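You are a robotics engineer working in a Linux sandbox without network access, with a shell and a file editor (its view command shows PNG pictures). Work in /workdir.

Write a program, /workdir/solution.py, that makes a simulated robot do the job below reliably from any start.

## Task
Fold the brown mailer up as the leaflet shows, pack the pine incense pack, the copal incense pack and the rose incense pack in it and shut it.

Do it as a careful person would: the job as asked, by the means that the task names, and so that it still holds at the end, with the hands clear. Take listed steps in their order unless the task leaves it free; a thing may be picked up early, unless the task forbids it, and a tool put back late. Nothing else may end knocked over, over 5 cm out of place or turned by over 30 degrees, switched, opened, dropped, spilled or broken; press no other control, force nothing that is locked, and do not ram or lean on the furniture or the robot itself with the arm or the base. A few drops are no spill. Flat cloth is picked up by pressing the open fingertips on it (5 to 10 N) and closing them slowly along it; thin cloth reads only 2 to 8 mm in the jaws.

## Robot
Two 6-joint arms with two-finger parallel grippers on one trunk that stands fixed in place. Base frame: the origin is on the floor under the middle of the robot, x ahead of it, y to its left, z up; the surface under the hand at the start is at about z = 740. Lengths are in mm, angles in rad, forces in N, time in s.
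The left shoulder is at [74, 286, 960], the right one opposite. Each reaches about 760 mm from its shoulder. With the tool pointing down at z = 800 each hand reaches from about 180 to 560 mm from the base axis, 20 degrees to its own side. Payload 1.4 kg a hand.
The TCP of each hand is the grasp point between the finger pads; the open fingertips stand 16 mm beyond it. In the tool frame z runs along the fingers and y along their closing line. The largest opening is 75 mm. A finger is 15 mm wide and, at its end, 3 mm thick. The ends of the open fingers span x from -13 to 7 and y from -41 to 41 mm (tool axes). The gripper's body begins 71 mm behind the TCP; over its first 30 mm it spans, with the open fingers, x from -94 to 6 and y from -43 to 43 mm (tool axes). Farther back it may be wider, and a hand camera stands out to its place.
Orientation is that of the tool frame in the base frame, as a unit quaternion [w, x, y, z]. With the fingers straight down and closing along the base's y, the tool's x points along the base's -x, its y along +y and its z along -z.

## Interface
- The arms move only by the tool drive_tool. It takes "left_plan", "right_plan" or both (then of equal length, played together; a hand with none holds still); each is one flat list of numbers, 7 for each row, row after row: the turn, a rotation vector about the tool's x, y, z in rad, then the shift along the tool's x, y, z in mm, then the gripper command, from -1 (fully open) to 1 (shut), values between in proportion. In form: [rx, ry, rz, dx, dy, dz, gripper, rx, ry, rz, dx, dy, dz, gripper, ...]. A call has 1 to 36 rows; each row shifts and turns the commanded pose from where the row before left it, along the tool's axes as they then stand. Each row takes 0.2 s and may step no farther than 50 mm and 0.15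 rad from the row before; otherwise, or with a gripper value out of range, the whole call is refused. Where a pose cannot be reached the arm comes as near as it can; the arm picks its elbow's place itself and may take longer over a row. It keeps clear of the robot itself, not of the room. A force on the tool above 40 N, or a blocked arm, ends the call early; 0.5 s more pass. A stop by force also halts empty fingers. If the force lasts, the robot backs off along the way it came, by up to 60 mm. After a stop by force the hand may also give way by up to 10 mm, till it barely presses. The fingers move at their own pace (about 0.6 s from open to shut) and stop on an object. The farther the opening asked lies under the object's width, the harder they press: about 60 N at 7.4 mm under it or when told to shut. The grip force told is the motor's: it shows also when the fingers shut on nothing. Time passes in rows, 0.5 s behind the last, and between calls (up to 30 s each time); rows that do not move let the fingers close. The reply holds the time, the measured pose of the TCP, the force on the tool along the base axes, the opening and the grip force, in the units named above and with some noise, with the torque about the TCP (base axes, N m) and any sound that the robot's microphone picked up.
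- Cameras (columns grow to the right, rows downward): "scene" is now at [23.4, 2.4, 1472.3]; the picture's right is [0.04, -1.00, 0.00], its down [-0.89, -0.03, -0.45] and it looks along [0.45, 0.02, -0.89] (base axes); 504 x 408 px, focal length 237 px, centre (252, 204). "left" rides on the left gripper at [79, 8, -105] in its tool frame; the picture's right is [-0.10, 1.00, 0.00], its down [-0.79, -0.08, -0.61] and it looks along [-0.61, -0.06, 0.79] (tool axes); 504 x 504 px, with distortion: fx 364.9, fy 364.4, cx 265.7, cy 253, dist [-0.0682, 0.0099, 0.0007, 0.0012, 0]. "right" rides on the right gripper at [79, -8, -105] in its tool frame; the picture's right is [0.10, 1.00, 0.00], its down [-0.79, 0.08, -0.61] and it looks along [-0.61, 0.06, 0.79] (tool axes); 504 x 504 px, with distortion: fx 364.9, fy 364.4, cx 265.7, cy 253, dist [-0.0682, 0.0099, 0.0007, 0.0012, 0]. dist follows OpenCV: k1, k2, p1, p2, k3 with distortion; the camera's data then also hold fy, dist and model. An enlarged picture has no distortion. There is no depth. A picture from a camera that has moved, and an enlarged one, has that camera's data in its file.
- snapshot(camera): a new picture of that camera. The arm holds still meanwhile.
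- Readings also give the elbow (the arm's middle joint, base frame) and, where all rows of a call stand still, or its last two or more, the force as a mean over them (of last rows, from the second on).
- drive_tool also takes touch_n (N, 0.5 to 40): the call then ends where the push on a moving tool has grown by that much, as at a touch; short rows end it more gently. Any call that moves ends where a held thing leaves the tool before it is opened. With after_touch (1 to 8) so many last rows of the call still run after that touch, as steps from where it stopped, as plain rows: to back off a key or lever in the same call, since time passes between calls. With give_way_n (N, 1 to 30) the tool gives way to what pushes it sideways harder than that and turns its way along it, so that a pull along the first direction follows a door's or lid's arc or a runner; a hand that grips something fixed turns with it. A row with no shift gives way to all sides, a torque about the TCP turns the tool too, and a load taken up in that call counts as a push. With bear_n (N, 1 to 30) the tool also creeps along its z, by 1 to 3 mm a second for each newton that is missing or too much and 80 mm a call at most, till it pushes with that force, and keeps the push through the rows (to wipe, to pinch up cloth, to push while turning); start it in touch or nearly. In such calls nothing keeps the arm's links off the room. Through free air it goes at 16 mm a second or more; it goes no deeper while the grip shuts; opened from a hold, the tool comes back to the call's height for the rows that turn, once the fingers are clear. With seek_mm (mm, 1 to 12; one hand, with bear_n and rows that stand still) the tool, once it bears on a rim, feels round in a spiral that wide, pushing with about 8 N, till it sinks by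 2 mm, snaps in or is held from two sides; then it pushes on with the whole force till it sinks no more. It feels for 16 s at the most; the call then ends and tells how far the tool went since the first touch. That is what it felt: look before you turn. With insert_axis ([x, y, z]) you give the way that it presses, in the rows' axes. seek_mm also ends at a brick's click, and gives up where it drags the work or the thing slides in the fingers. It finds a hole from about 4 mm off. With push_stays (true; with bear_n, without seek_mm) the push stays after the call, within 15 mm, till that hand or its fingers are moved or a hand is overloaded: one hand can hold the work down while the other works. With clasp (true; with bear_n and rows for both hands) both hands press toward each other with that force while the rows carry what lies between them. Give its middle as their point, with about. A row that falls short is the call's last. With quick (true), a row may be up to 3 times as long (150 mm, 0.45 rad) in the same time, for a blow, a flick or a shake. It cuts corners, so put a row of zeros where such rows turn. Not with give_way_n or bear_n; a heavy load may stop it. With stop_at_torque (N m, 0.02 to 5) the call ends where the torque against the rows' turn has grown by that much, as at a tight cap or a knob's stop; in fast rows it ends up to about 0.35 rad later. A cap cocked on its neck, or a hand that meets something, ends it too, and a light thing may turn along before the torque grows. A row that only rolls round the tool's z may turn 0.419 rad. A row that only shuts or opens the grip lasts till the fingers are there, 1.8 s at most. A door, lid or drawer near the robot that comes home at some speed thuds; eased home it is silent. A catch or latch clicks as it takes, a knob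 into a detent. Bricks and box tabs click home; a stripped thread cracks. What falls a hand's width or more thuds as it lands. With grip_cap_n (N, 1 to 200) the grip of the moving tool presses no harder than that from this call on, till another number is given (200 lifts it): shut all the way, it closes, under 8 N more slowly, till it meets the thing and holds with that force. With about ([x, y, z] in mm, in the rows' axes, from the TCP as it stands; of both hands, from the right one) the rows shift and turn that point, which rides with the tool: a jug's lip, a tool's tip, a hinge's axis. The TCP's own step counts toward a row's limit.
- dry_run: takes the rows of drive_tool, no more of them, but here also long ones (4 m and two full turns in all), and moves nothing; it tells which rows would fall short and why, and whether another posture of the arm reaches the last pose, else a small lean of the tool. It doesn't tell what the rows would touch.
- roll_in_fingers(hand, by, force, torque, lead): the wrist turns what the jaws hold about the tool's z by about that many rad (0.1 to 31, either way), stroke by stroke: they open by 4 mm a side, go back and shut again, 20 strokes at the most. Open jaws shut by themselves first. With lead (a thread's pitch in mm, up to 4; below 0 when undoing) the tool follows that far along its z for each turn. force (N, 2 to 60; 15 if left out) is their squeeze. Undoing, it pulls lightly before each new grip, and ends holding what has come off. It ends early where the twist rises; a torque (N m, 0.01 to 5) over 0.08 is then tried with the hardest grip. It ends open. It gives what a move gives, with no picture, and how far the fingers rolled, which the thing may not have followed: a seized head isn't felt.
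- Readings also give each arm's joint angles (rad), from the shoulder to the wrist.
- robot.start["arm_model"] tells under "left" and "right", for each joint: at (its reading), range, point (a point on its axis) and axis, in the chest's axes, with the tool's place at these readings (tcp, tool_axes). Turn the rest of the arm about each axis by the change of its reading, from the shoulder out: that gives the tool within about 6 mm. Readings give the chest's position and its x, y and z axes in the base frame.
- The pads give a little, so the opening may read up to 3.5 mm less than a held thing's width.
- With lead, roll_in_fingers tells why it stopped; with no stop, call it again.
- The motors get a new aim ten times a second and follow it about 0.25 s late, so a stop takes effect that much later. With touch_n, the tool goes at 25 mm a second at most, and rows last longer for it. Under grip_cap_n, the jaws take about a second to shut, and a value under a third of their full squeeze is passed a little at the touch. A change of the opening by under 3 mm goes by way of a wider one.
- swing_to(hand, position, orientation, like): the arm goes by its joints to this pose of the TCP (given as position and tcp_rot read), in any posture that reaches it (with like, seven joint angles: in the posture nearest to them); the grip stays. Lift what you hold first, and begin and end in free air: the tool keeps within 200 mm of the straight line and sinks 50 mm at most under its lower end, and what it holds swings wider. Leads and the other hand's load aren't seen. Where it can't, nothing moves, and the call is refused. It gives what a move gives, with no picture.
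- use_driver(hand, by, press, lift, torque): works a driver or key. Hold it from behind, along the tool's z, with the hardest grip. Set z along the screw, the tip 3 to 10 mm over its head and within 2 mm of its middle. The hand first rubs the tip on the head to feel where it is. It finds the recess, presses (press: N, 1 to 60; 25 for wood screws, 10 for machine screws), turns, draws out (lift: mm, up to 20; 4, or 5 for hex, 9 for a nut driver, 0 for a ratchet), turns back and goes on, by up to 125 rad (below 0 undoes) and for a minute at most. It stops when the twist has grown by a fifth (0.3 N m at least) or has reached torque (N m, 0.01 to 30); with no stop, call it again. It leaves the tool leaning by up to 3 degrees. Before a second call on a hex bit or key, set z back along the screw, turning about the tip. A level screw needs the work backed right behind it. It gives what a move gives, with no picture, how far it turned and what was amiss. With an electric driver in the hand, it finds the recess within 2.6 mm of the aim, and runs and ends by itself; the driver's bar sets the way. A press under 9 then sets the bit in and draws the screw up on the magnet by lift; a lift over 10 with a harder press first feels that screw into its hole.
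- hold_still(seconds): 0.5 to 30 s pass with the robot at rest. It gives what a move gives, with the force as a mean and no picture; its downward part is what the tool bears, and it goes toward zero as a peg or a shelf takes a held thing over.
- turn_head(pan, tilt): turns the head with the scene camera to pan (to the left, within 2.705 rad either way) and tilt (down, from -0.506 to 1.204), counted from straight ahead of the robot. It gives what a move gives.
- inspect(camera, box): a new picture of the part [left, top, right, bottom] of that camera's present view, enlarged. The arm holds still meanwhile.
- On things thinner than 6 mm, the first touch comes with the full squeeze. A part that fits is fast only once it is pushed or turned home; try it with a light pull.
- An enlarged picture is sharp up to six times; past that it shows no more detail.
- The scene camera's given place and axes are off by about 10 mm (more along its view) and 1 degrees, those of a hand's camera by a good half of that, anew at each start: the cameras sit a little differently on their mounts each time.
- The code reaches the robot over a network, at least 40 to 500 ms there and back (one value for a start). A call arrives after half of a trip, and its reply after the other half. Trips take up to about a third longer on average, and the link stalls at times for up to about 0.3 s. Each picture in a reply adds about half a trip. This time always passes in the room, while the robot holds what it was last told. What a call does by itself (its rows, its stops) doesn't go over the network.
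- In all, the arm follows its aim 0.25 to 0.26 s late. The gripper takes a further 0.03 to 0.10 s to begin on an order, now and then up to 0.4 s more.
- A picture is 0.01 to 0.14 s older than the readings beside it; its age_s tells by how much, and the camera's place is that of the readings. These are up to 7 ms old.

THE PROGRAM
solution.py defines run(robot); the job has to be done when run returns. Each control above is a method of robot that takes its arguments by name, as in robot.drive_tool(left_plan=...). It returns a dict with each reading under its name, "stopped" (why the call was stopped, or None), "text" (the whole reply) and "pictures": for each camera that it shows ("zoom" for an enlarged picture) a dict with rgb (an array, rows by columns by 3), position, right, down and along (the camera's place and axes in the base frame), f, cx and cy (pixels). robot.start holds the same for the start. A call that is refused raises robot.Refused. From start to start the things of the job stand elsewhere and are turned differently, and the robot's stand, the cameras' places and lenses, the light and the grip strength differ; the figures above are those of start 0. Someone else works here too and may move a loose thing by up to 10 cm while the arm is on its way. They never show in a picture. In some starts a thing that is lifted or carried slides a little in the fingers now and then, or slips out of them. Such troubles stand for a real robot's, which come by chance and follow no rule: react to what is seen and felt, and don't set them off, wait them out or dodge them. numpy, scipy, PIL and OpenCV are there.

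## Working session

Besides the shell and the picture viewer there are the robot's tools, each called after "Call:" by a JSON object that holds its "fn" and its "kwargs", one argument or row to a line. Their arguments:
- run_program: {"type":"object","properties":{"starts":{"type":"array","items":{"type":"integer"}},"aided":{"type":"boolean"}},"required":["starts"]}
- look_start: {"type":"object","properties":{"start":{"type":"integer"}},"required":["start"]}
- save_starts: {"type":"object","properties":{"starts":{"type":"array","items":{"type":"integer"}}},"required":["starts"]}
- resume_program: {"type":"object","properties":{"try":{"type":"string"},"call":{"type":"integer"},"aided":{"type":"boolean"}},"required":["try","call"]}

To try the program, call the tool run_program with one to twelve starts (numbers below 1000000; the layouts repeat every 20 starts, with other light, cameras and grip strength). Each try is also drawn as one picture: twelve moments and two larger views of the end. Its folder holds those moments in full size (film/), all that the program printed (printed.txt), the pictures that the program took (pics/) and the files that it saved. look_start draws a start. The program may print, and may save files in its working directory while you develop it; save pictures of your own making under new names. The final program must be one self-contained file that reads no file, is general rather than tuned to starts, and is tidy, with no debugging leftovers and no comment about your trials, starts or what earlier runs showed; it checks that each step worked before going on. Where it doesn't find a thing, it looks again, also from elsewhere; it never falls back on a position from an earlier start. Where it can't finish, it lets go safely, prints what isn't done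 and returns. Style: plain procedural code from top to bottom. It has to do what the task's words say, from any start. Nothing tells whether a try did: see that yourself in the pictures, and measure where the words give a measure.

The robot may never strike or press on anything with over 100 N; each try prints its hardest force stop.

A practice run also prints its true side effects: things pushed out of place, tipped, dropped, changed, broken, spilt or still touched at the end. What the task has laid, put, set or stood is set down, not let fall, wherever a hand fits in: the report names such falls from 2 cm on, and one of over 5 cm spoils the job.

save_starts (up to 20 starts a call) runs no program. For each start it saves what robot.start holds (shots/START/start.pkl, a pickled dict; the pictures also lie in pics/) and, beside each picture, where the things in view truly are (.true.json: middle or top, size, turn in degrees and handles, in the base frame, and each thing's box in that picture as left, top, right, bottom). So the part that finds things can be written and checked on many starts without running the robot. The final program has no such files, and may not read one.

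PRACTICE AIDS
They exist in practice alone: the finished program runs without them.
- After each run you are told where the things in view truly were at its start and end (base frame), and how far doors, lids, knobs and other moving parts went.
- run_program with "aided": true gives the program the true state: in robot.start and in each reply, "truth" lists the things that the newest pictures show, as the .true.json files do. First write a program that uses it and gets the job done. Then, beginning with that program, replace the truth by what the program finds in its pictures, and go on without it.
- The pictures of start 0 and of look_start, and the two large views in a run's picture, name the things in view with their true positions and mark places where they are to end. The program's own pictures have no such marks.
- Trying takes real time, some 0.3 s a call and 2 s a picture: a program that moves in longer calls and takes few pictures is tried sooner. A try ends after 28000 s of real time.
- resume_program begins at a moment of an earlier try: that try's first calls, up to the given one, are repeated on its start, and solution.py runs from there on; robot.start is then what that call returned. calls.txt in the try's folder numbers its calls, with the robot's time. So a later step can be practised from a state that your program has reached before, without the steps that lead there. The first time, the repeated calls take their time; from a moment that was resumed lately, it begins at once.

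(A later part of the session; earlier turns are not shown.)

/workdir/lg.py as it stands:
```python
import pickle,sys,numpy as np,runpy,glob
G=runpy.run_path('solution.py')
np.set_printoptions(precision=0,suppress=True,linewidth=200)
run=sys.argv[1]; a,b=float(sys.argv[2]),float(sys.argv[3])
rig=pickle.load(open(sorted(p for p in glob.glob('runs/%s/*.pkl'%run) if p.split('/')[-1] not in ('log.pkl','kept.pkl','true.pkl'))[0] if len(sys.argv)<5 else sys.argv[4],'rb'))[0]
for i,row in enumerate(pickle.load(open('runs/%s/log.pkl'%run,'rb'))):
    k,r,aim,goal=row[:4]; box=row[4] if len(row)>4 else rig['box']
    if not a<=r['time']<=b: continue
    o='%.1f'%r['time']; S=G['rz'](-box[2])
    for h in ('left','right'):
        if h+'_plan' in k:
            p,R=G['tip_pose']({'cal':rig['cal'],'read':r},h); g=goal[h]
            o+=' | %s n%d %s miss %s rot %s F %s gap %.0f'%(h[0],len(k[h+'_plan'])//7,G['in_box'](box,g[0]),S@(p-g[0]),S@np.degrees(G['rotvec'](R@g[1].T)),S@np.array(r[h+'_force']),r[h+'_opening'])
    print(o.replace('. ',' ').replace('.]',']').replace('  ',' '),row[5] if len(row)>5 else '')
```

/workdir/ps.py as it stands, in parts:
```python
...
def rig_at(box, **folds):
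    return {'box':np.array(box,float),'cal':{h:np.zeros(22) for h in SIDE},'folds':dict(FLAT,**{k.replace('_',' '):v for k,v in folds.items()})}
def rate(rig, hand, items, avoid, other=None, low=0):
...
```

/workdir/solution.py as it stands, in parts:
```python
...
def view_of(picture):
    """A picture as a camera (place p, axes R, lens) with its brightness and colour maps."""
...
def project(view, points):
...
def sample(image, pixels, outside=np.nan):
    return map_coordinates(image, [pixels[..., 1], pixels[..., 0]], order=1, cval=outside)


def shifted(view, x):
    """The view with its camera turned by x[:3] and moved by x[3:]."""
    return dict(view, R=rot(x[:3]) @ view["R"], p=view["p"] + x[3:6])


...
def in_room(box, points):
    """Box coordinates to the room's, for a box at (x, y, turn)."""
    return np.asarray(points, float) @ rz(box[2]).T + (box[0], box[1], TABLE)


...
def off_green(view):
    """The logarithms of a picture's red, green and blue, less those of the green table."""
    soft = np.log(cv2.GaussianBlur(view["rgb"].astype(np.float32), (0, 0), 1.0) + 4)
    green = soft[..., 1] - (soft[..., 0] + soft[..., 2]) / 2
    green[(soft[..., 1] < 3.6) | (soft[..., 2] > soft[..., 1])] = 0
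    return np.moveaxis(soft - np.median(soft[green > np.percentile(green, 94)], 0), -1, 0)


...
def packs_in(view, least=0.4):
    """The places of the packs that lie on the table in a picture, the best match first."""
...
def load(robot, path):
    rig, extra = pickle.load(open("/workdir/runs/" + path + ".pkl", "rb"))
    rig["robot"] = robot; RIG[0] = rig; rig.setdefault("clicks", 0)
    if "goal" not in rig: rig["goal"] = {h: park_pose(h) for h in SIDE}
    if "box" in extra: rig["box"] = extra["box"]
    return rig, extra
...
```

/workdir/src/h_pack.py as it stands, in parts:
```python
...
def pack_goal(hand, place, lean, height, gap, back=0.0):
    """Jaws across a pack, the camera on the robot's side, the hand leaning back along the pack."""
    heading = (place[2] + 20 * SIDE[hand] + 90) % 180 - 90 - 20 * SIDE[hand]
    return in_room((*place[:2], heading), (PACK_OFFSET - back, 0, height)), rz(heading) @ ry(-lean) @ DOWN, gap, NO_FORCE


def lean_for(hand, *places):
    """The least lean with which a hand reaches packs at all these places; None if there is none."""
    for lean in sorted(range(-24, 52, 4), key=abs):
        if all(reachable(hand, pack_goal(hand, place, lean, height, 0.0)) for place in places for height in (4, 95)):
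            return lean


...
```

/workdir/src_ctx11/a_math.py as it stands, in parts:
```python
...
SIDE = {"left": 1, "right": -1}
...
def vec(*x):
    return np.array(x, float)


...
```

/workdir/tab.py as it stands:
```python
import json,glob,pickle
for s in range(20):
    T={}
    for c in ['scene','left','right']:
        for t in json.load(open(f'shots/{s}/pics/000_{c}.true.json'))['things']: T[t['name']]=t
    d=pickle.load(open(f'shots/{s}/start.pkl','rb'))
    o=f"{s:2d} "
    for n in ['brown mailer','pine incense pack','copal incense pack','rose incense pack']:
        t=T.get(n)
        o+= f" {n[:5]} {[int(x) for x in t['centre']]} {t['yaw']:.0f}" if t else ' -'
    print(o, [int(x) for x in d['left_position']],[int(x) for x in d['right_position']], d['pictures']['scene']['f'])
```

View /workdir/tmp.png

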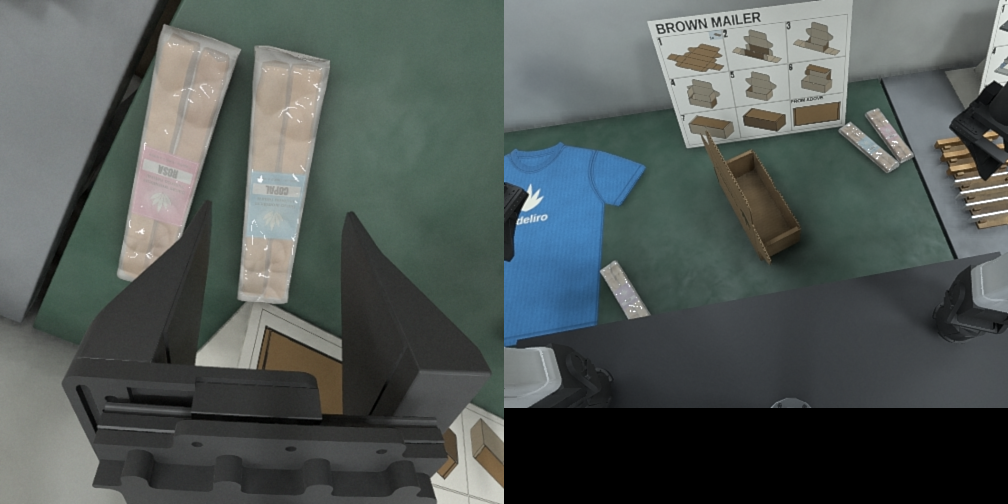

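```bash
cd /workdir && grep -H "pinch gaps" runs/07[1-3]*/debug.txt | cut -c6-110 | sed 's/.debug.txt//' ; python3 lg.py 073_start7 70 135 | cut -c1-150 | grep -v "| r n"
```

```text
071_start12:   pinch gaps [67.7, 67.4, 67.2] F=41.4 | 331 -63 741 yaw -45 tilt 0
071_start12:   pinch gaps [68.6, 67.2, 65.0] B=47.5 F=56.7 Ri=49.5 | 384 -44 742 yaw -89 tilt 0
071_start12:   pinch gaps [68.9, 64.6, 64.3] B=47.5 F=56.5 Li=50.3 Ri=16.6 Rt=-1.5 | 384 -41 74
071_start17:   pinch gaps [69.5, 69.2, 67.3] F=41.0 | 349 -64 741 yaw -42 tilt 0
071_start2:   pinch gaps [65.5, 65.5, 65.1] F=40.1 | 341 -5 741 yaw -43 tilt 0
071_start2:   pinch gaps [68.2, 67.2, 64.8] B=48.2 F=59.2 Ri=49.8 | 385 -1 742 yaw -89 tilt 0
071_start2:   pinch gaps [68.9, 68.2, 64.8] B=48.1 F=59.0 Li=49.3 Ri=16.4 Rt=-1.4 | 385 1 742 y
071_start7:   pinch gaps [58.2, 5.1]  | 330 21 742 yaw -41 tilt 0
071_start7:   pinch gaps [64.6, 64.6, 64.6] F=41.0 | 317 0 741 yaw -42 tilt 0
072_start12:   pinch gaps [69.6, 69.1, 67.0] F=41.4 | 330 -63 741 yaw -45 tilt 0
072_start17:   pinch gaps [69.5, 68.8, 66.9] F=41.5 | 349 -63 741 yaw -42 tilt 0
072_start2:   pinch gaps [65.1, 65.1, 65.1] F=40.3 | 343 -11 741 yaw -42 tilt 0
072_start7:   pinch gaps [67.2, 66.9, 66.9] F=41.5 | 340 20 741 yaw -40 tilt 0
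073_start12:   pinch gaps [68.2, 67.2, 67.0] F=41.4 | 330 -64 741 yaw -45 tilt 0
073_start12:   pinch gaps [70.8, 68.9, 64.8] B=46.9 F=55.1 Ri=49.9 | 381 -46 742 yaw -89 tilt 0
073_start12:   pinch gaps [67.7, 67.2, 64.8] B=46.9 F=55.1 Li=49.8 Ri=15.9 Rt=-1.5 | 380 -44 74
073_start2:   pinch gaps [66.8, 66.8, 66.8] F=40.0 Rfe=1.0 | 339 -5 741 yaw -41 tilt 0
073_start2:   pinch gaps [67.9, 67.5, 65.1] B=46.5 F=51.7 Rfe=0.9 Ri=49.4 | 385 -5 742 yaw -89 
073_start2:   pinch gaps [71.4, 70.7, 68.2] B=46.4 F=51.6 Li=51.0 Lt=1.2 Ri=15.4 Rt=-1.4 | 384 
073_start7:   pinch gaps [19.2, 0.0] Rfe=1.1 | 336 25 742 yaw -39 tilt 0
073_start7:   pinch gaps [20.5, 0.0] Rfe=1.2 | 347 39 742 yaw -37 tilt 0
073_start7:   pinch gaps [64.6, 64.3, 64.3] F=40.2 Rfe=1.2 | 355 50 741 yaw -36 tilt 0
073_start7:   pinch gaps [70.7, 69.1, 65.0] B=46.2 F=52.6 Rfe=1.1 Ri=49.5 | 383 22 742 yaw -89 
073_start7:   pinch gaps [71.0, 70.4, 65.3] F=52.5 Li=50.0 | 383 24 742 yaw -89 tilt 0
73.3 | l n12 [-87 -48 60] miss [ 4 -11  3] rot [-4 -1 -0] F [2 7 1] gap 75  | 334 23 742 yaw -40 tilt 0
74.5 | l n3 [-85 -58  9] miss [ 5 -12  5] rot [-3 -1 -0] F [2 7 1] gap 75  | 334 23 742 yaw -40 tilt 0
75.3 | l n1 [-85 -58  9] miss [ 4 -9 0] rot [-3 -1 -0] F [-0 -4 0] gap 75  | 334 23 742 yaw -40 tilt 0
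77.6 | l n8 [-84 -60  1] miss [ 7 -5 1] rot [-1 -0 0] F [-0 3 24] gap 75  | 334 23 742 yaw -40 tilt 0
83.8 | l n2 [-84 -60  1] miss [-10 -7 -1] rot [-2 2 -0] F [-6 1 23] gap 19  | 335 25 742 yaw -39 tilt 0
85.6 | l n6 [-82 -60 12] miss [-5 -9 -9] rot [-3 -0 -0] F [-3 -3 17] gap 0 Rfe=1.1 | 336 25 742 yaw -39 tilt 0
87.0 | l n4 [-84 -60  3] miss [ -5 -10  1] rot [-3 1 -0] F [-0 5 11] gap 0 Rfe=1.1 | 336 25 742 yaw -39 tilt 0
88.8 | l n2 [-84 -60  3] miss [-16 -11  2] rot [-4 1 -1] F [-3 1 8] gap 75 Rfe=1.1 | 345 36 741 yaw -38 tilt 0
90.6 | l n6 [-88 -40 100] miss [ 3 -1 -5] rot [-3 -1 -0] F [ 1 0 -3] gap 75 Rfe=1.1 | 346 37 742 yaw -38 tilt 0
98.5 | l n12 [-87 -48 60] miss [ 6 -9 6] rot [-4 -1 -0] F [2 6 0] gap 75 Rfe=1.1 | 346 37 742 yaw -38 tilt 0
99.7 | l n3 [-85 -58  9] miss [ 5 -13  6] rot [-3 -1 -0] F [1 5 2] gap 75 Rfe=1.1 | 346 37 742 yaw -38 tilt 0
100.6 | l n1 [-85 -58  9] miss [ 4 -10  0] rot [-4 -1 -0] F [-1 -8 -1] gap 75 Rfe=1.1 | 346 37 742 yaw -38 tilt 0
102.8 | l n8 [-84 -60  1] miss [ 6 -6 1] rot [-2 0 1] F [-0 2 24] gap 75 Rfe=1.1 | 346 37 742 yaw -38 tilt 0
109.0 | l n2 [-84 -60  1] miss [-8 -7 -1] rot [-2 2 -0] F [-6 -1 23] gap 20 Rfe=1.2 | 347 39 742 yaw -37 tilt 0
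110.8 | l n6 [-82 -60 12] miss [-2 -9 -9] rot [-3 -0 0] F [-2 3 16] gap 0 Rfe=1.2 | 347 39 742 yaw -37 tilt 0
112.2 | l n4 [-84 -60  3] miss [ -2 -10  1] rot [-4 1 -0] F [ 1 4 11] gap 0 Rfe=1.2 | 347 39 742 yaw -37 tilt 0
113.6 | l n2 [-84 -60  3] miss [-16 -11  2] rot [-4 1 -1] F [-4 2 8] gap 74 Rfe=1.2 | 354 48 741 yaw -36 tilt 0
115.4 | l n6 [-88 -40 100] miss [ 4 -2 -7] rot [-3 -1 -0] F [ 1 2 -2] gap 75 Rfe=1.2 | 355 49 742 yaw -36 tilt 0
123.4 | l n12 [-87 -48 60] miss [ 6 -13  6] rot [-3 -1 0] F [ 2 6 -0] gap 75 Rfe=1.2 | 355 49 742 yaw -36 tilt 0
124.6 | l n3 [-85 -58  9] miss [ 4 -13  7] rot [-3 -1 -0] F [1 5 1] gap 75 Rfe=1.2 | 355 49 742 yaw -36 tilt 0
125.4 | l n1 [-85 -58  9] miss [ 3 -8 0] rot [-3 -1 -0] F [-1 -6 -1] gap 75 Rfe=1.2 | 355 49 742 yaw -36 tilt 0
127.6 | l n8 [-84 -60  1] miss [ 6 -4 -1] rot [-2 -0 0] F [-2 2 26] gap 75 Rfe=1.2 | 355 50 742 yaw -36 tilt 0
133.4 | l n2 [-84 -60  1] miss [ 2 -2 -2] rot [-1 -0 -0] F [-4 1 24] gap 65 Rfe=1.2 | 355 50 742 yaw -36 tilt 0
```

```bash
cd /workdir && cat > col.py <<'E'
import numpy as np, runpy, glob, json, pickle
from PIL import Image
G=runpy.run_path('solution.py'); g=G['run'].__globals__; globals().update({k:v for k,v in g.items() if k[:2]!='__'})
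g['DEBUG']=lambda *a,**k:None
seen=set()
for d in sorted(glob.glob('runs/0[67]*_start*'),reverse=True):
    s=d.split('start')[1]
    if s in seen: continue
    z=sorted(glob.glob(d+'/pics/*_zoom.png')); rigs=sorted(glob.glob(d+'/s000.pkl'))
    if not z or not rigs: continue
    seen.add(s); rig=pickle.load(open(rigs[0],'rb'))[0]
    pic=json.load(open(z[0][:-3]+'json')); pic['rgb']=np.array(Image.open(z[0]).convert('RGB'))
    view=shifted(view_of(pic),rig['scene']); P=sorted(packs_in(view)[:3],key=lambda p:-p[1])
    r,gg,b=off_green(view); o=[]
    for p in P:
        px=project(view,in_room(p,[(x,y,14) for x in range(-70,71,4) for y in (-8,0,8)]))
        a,c=sample(r-gg,px),sample(r-b,px)
        o.append('y%4.0f rg %.3f rb %.3f | rg90 %.3f rg10 %.3f rb10 %.3f'%(p[1],a.mean(),c.mean(),np.percentile(a,85),np.percentile(a,12),np.percentile(c,12)))
    print(s,*o,sep='\n   ')
E
python3 col.py
```

```text
7
   y 333 rg 0.306 rb 0.202 | rg90 0.322 rg10 0.285 rb10 0.113
   y-215 rg 0.275 rb 0.187 | rg90 0.325 rg10 0.188 rb10 0.040
   y-316 rg 0.325 rb 0.230 | rg90 0.344 rg10 0.304 rb10 0.182
2
   y 229 rg 0.282 rb 0.169 | rg90 0.297 rg10 0.263 rb10 0.101
   y-312 rg 0.260 rb 0.166 | rg90 0.308 rg10 0.180 rb10 0.036
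   y-370 rg 0.316 rb 0.222 | rg90 0.332 rg10 0.296 rb10 0.167
12
   y 269 rg 0.302 rb 0.218 | rg90 0.317 rg10 0.285 rb10 0.126
   y-281 rg 0.269 rb 0.194 | rg90 0.322 rg10 0.181 rb10 0.051
   y-367 rg 0.323 rb 0.249 | rg90 0.338 rg10 0.307 rb10 0.194
17
   y 181 rg 0.308 rb 0.224 | rg90 0.323 rg10 0.291 rb10 0.122
   y-363 rg 0.275 rb 0.207 | rg90 0.331 rg10 0.185 rb10 0.051
   y-470 rg 0.338 rb 0.271 | rg90 0.354 rg10 0.322 rb10 0.205
5
   y 343 rg 0.294 rb 0.195 | rg90 0.312 rg10 0.271 rb10 0.094
   y-180 rg 0.265 rb 0.185 | rg90 0.326 rg10 0.165 rb10 0.022
   y-272 rg 0.317 rb 0.234 | rg90 0.332 rg10 0.302 rb10 0.171
3
   y 315 rg 0.302 rb 0.206 | rg90 0.318 rg10 0.281 rb10 0.113
   y-224 rg 0.271 rb 0.188 | rg90 0.323 rg10 0.183 rb10 0.048
   y-311 rg 0.320 rb 0.232 | rg90 0.335 rg10 0.297 rb10 0.189
1
   y 394 rg 0.303 rb 0.209 | rg90 0.318 rg10 0.283 rb10 0.113
   y-155 rg 0.271 rb 0.188 | rg90 0.331 rg10 0.179 rb10 0.032
   y-251 rg 0.323 rb 0.236 | rg90 0.344 rg10 0.300 rb10 0.189
```

```bash
cd /workdir && cat > t7.py <<'E'
from ps import *
sides={s+'_'+n:90. for s in SIDE for n in ('outer','top','inner','front_ear','back_ear')}
rig=rig_at((388,0,-4),back=90.,front=88.,**sides)
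for hd in (-25,0,25):
    print('heading',hd)
    for x in (440,480,520,560,600,630):
        o=[]
        for y in (-150,-180,-210,-240,-270):
            p=vec(x,y,hd); lean=lean_for('right',p)
            if lean is None: o.append(' None  '); continue
            items=[(pack_goal('right',p,lean,h,56.,b),rig['folds']) for h,b in ((4,0),(50,0),(100,0),(90,40))]
            r=rate(rig,'right',items,('lid','tuck','right wing','back','right outer'))
            o.append('%3d/%3.0f'%(lean,r['avoid']))
        print(x,*o)
E
python3 t7.py; python3 tab.py | cut -c1-150
```

```text
heading -25
440   0/ -4   0/ -1   0/ -1   0/ 16   0/ 43
480   0/ -8   0/-10   0/  2   0/ 30   0/ 60
520   4/ -3   4/ -1   4/  6   0/ 37   0/ 64
560  16/-20  16/  5  12/ 26  12/ 40  12/ 62
600  28/ -1  24/ 12  24/ 23  20/ 43  20/ 56
630  36/ 20  32/ 26  32/ 30  28/ 44  28/ 55
heading 0
440   0/ -1   0/ -1   0/  0   0/ 24   0/ 49
480   0/ -7   0/  4   0/ 19   0/ 32   0/ 56
520   8/-14   4/  6   4/ 32   4/ 60   4/ 76
560  16/ 11  16/ 18  12/ 44  12/ 69  12/ 97
600  24/ 19  24/ 29  20/ 54  20/ 77  20/ 99
630  32/ 20  28/ 37  28/ 53  28/ 76  28/ 99
heading 25
440   0/ -3   0/ -1   0/ -0   0/ 15   0/ 42
480   0/ -1   0/  2   0/ 16   0/ 39   0/ 60
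520   8/ 12   4/ 36   4/ 42   4/ 58   0/ 82
560  16/ 36  16/ 57  12/ 71  12/ 83  12/ 99
600  24/ 58  24/ 80  20/ 99  20/ 99  20/ 99
630  32/ 66  28/ 92  28/ 99  28/ 99  28/ 99
 0  brown [307, -18, 741] -89 pine  [286, 317, 748] -98 copal [499, -243, 748] -89 rose  [408, -350, 748] 74 [266, 61, 997] [360, -271, 951] 237.4
 1  brown [293, 69, 741] -98 pine  [364, 391, 748] -75 copal [475, -159, 748] -84 rose  [424, -254, 748] 80 [307, 133, 951] [323, -83, 951] 261.8
 2  brown [278, -76, 741] -118 pine  [237, 232, 748] -112 copal [495, -312, 748] 92 rose  [464, -369, 748] -91 [270, 46, 993] [345, -295, 951] 208.5
 3  brown [362, -10, 741] -93 pine  [450, 313, 748] -72 copal [530, -226, 748] -79 rose  [392, -311, 748] -89 [346, 493, 949] [375, -245, 951] 194.7
 4  brown [353, -4, 741] -89 pine  [460, 311, 748] -107 copal [556, -210, 748] -102 rose  [509, -299, 748] 102 [255, 94, 1019] [309, -546, 951] 218.0
 5  brown [337, 71, 741] -64 pine  [410, 349, 748] -62 copal [548, -174, 748] -74 rose  [443, -265, 748] -85 [339, 200, 951] [314, -108, 951] 232.9
 6  brown [357, 61, 741] -95 pine  [392, 395, 748] -60 copal [500, -152, 748] -90 rose  [519, -214, 748] -89 [343, 198, 951] [346, -501, 951] 243.5
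 7  brown [365, 4, 741] -93 pine  [396, 336, 748] -79 copal [611, -210, 748] -64 rose  [531, -310, 748] 91 [253, 99, 1014] [251, -476, 1012] 210.4
 8  brown [307, 23, 741] -80 pine  [469, 274, 748] -106 copal [509, -173, 748] -78 rose  [535, -290, 748] 65 [301, 146, 1006] [306, -131, 951] 243.0
 9  brown [303, -95, 741] -90 pine  [250, 259, 748] -83 copal [486, -298, 748] -96 rose  [450, -368, 748] -91 [271, 32, 951] [316, -236, 951] 253.9
10  brown [315, -61, 741] -88 pine  [275, 279, 748] -88 copal [514, -308, 748] -92 rose  [418, -365, 748] -91 [269, 48, 981] [320, -276, 1015] 195.7
11  brown [309, 12, 741] -75 pine  [444, 289, 748] -70 copal [556, -207, 748] -87 rose  [500, -268, 748] -91 [248, 112, 1022] [252, -475, 975] 193.0
12  brown [238, -99, 741] -86 pine  [351, 266, 748] -86 copal [463, -284, 748] -71 rose  [450, -368, 748] -91 [272, 25, 952] [316, -317, 1021] 230.0
13  brown [332, -113, 741] -110 pine  [321, 211, 748] -79 copal [483, -364, 748] -94 rose  [507, -431, 748] 93 [271, -6, 978] [378, -320, 951] 254.2
14  brown [305, 37, 741] -86 pine  [347, 356, 748] -111 copal [481, -186, 748] -91 rose  [399, -271, 748] -93 [299, 143, 998] [309, -121, 951] 204.7
15  brown [265, -24, 741] -95 pine  [282, 323, 748] -89 copal [509, -244, 748] -74 rose  [450, -318, 748] -91 [261, 75, 1017] [324, -223, 951] 227.5
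16  brown [318, -62, 741] -79 pine  [409, 241, 748] -53 copal [547, -207, 748] -81 rose  [613, -298, 748] 102 [267, 52, 951] [230, -495, 1002] 205.0
17  brown [315, -191, 741] -76 pine  [414, 185, 748] -110 copal [526, -356, 748] -90 rose  [563, -463, 748] 71 [272, 9, 952] [289, -358, 1023] 226.9
18  brown [314, 29, 741] -79 pine  [361, 328, 748] -89 copal [570, -182, 748] -103 rose  [576, -272, 748] 101 [256, 89, 1001] [260, -467, 1002] 236.3
19  brown [312, -91, 741] -89 pine  [390, 238, 748] -112 copal [543, -291, 748] -92 rose  [519, -360, 748] -81 [273, 22, 952] [293, -263, 1006] 219.6
```

```bash
cd /workdir && cat src/d_cal.py; sed -n 110,235p src/b_see.py | grep -n "^def \|DEBUG\|print"; cat ed.py
```

```text
# ---------------------------------------------------------------- finding the blank, calibrating on it

def find_blank(rig):
    """The flat blank's place; the head camera's own pose is corrected on it."""
    _, box = search_blank(view_of(rig["robot"].snapshot(camera="scene")["pictures"]["scene"]))
    rig["scene"] = np.zeros(6)
    wide = look_down(rig, in_room(box, (70, 0, 0)), 330)
    box, _ = fit_blank(wide, box, (20, 12, 8))
    views = [wide] + [look_down(rig, in_room(box, at), 150) for at in ((0, 150, 0), (0, -150, 0), (170, 0, 0))]
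    x = np.zeros(6)
    for reach in (14, 7, 3, 3):
        edges = [outline_edges(shifted(view, x), box, reach) for view in views]
        x = least_squares(lambda x: np.concatenate([edge_misses(shifted(v, x), box, e) for v, e in zip(views, edges)]),
                          x, loss="cauchy", f_scale=reach / 6, x_scale=[0.01] * 3 + [3] * 3).x
    rig["scene"] = x
    return box


def calibration_poses(hand, box, count):
    """Varied hand poses whose camera looks at the blank, in an order that is quick to go through."""
    rng, poses = np.random.default_rng(0), []
    for _ in range(20000):
        R = rot(rng.uniform(-1, 1, 3) * (0.8, 0.8, 0)) @ rz(rng.uniform(-110, 110)) @ DOWN
        tip = vec(rng.uniform(240, 470), box[1] / 2 + SIDE[hand] * rng.uniform(-120, 240), TABLE + rng.uniform(60, 130))
        camera, sight = tip + R @ (79, 0, -121), R @ unit((-0.45, 0, 0.89))
        if sight[2] > -0.65 or camera[2] < TABLE + 180 or (tip + R @ (-94, 0, -87))[0] > 540:
            continue
        spot = in_box(box, camera + sight * (TABLE - camera[2]) / sight[2])
        if np.hypot(spot[0] - 40, spot[1]) < 130 and room_margin(tip, R) > 35 and reach_margin(hand, tip - R @ TIP, R) > 0.15:
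            poses.append((tip, R, 75.0, NO_FORCE))
        if len(poses) == count:
            break
    order = [park_pose(hand)]
    while poses:
        order.append(poses.pop(int(np.argmin([rows_needed(order[-1], pose, 220) for pose in poses]))))
    return order[1:]


def calibrate(rig, hand, box):
    """Measure an arm's errors by looking at the blank from many poses."""
    sightings, cal = [], np.zeros(22)
    rig["cal"][hand] = cal
    restart_from_here(rig, hand, 75.0)
    for pose in calibration_poses(hand, box, 13):
        travel(rig, pause=1, **{hand: pose})
        read = view_of(rig["robot"].snapshot(camera=hand)["pictures"][hand])
        view = true_view(hand, cal, read)
        found = fit_camera(view, box, len(sightings) < 4)
        if found:
            sightings.append((read, *sighting(view, box, found[1], found[0])))
            if len(sightings) in (1, 2, 4, 7):
                cal, _ = fit_arm(hand, cal, sightings)
    travel(rig, **{hand: park_pose(hand)})
    if len(sightings) < 7:
        return False
    rig["cal"][hand], misses = fit_arm(hand, cal, sightings, fingertip_pixels([s[0] for s in sightings]))
    rig["goal"][hand] = (*tip_pose(rig, hand), 75.0, NO_FORCE)
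    DEBUG(hand, len(sightings), "rms %.2f" % misses.std(), np.degrees(rig["cal"][hand][:6]), misses[-4:])
    return misses.std() < 2.5


def centre_on_arms(rig):
    """Shift the room's axes so that the robot stands where it says it does."""
    shift = (rig["cal"]["left"][13:15] + rig["cal"]["right"][13:15]) / 2
    rig["box"][:2] -= shift
    rig["scene"][3:5] -= shift
    for hand in SIDE:
        rig["cal"][hand][13:15] -= shift
        restart_from_here(rig, hand, 75.0)


def survey(rig):
    """Find the blank and calibrate both arms; again if the blank has been moved meanwhile."""
    travel(rig, **{hand: park_pose(hand) for hand in SIDE})
    for _ in range(3):
        box = find_blank(rig)
        done = all(calibrate(rig, hand, box) for hand in SIDE)
        again, matches = fit_blank(look_down(rig, in_room(box, (70, 0, 0)), 330), box, (6, 3))
        DEBUG("box", box, again, matches, rig["read"]["time"])
        if done and matches > 100 and abs(again - box).max() < 1.5:
            rig["box"] = box
            return centre_on_arms(rig)
    raise Failed("the blank could not be measured")
5:def panel_directions(folds, name):
19:def outline_points(step=5.0):
33:def in_room(box, points):
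38:def in_box(box, points):
42:def outline_edges(view, box, reach):
63:def edge_misses(view, box, edges):
68:def outline_score(view, kinds, box, margin=7):
74:def search_blank(view):
94:def fit_blank(view, box, reaches=(12, 6, 3)):
104:def fit_camera(view, box, rough):
def sub(f, a, b, n=1):
    f='/workdir/src/'+f; s=open(f).read(); assert a in s, (f,a); open(f,'w').write(s.replace(a,b,n))
def fn(f, name, new):
    """replace top-level function"""
    import re
    f='/workdir/src/'+f; s=open(f).read(); m=re.search(r'^def %s\(.*?(?=^\S|\Z)' % name, s[:], re.S|re.M)
    i=re.search(r'^def %s\(' % name, s, re.M).start(); m=re.search(r'\n\n\n(?=\S)|\n*\Z', s[i:]); j=i+m.start()
    open(f,'w').write(s[:i]+new.strip('\n')+s[j:] if new.strip() else s[:i]+s[j:].lstrip('\n'))
```

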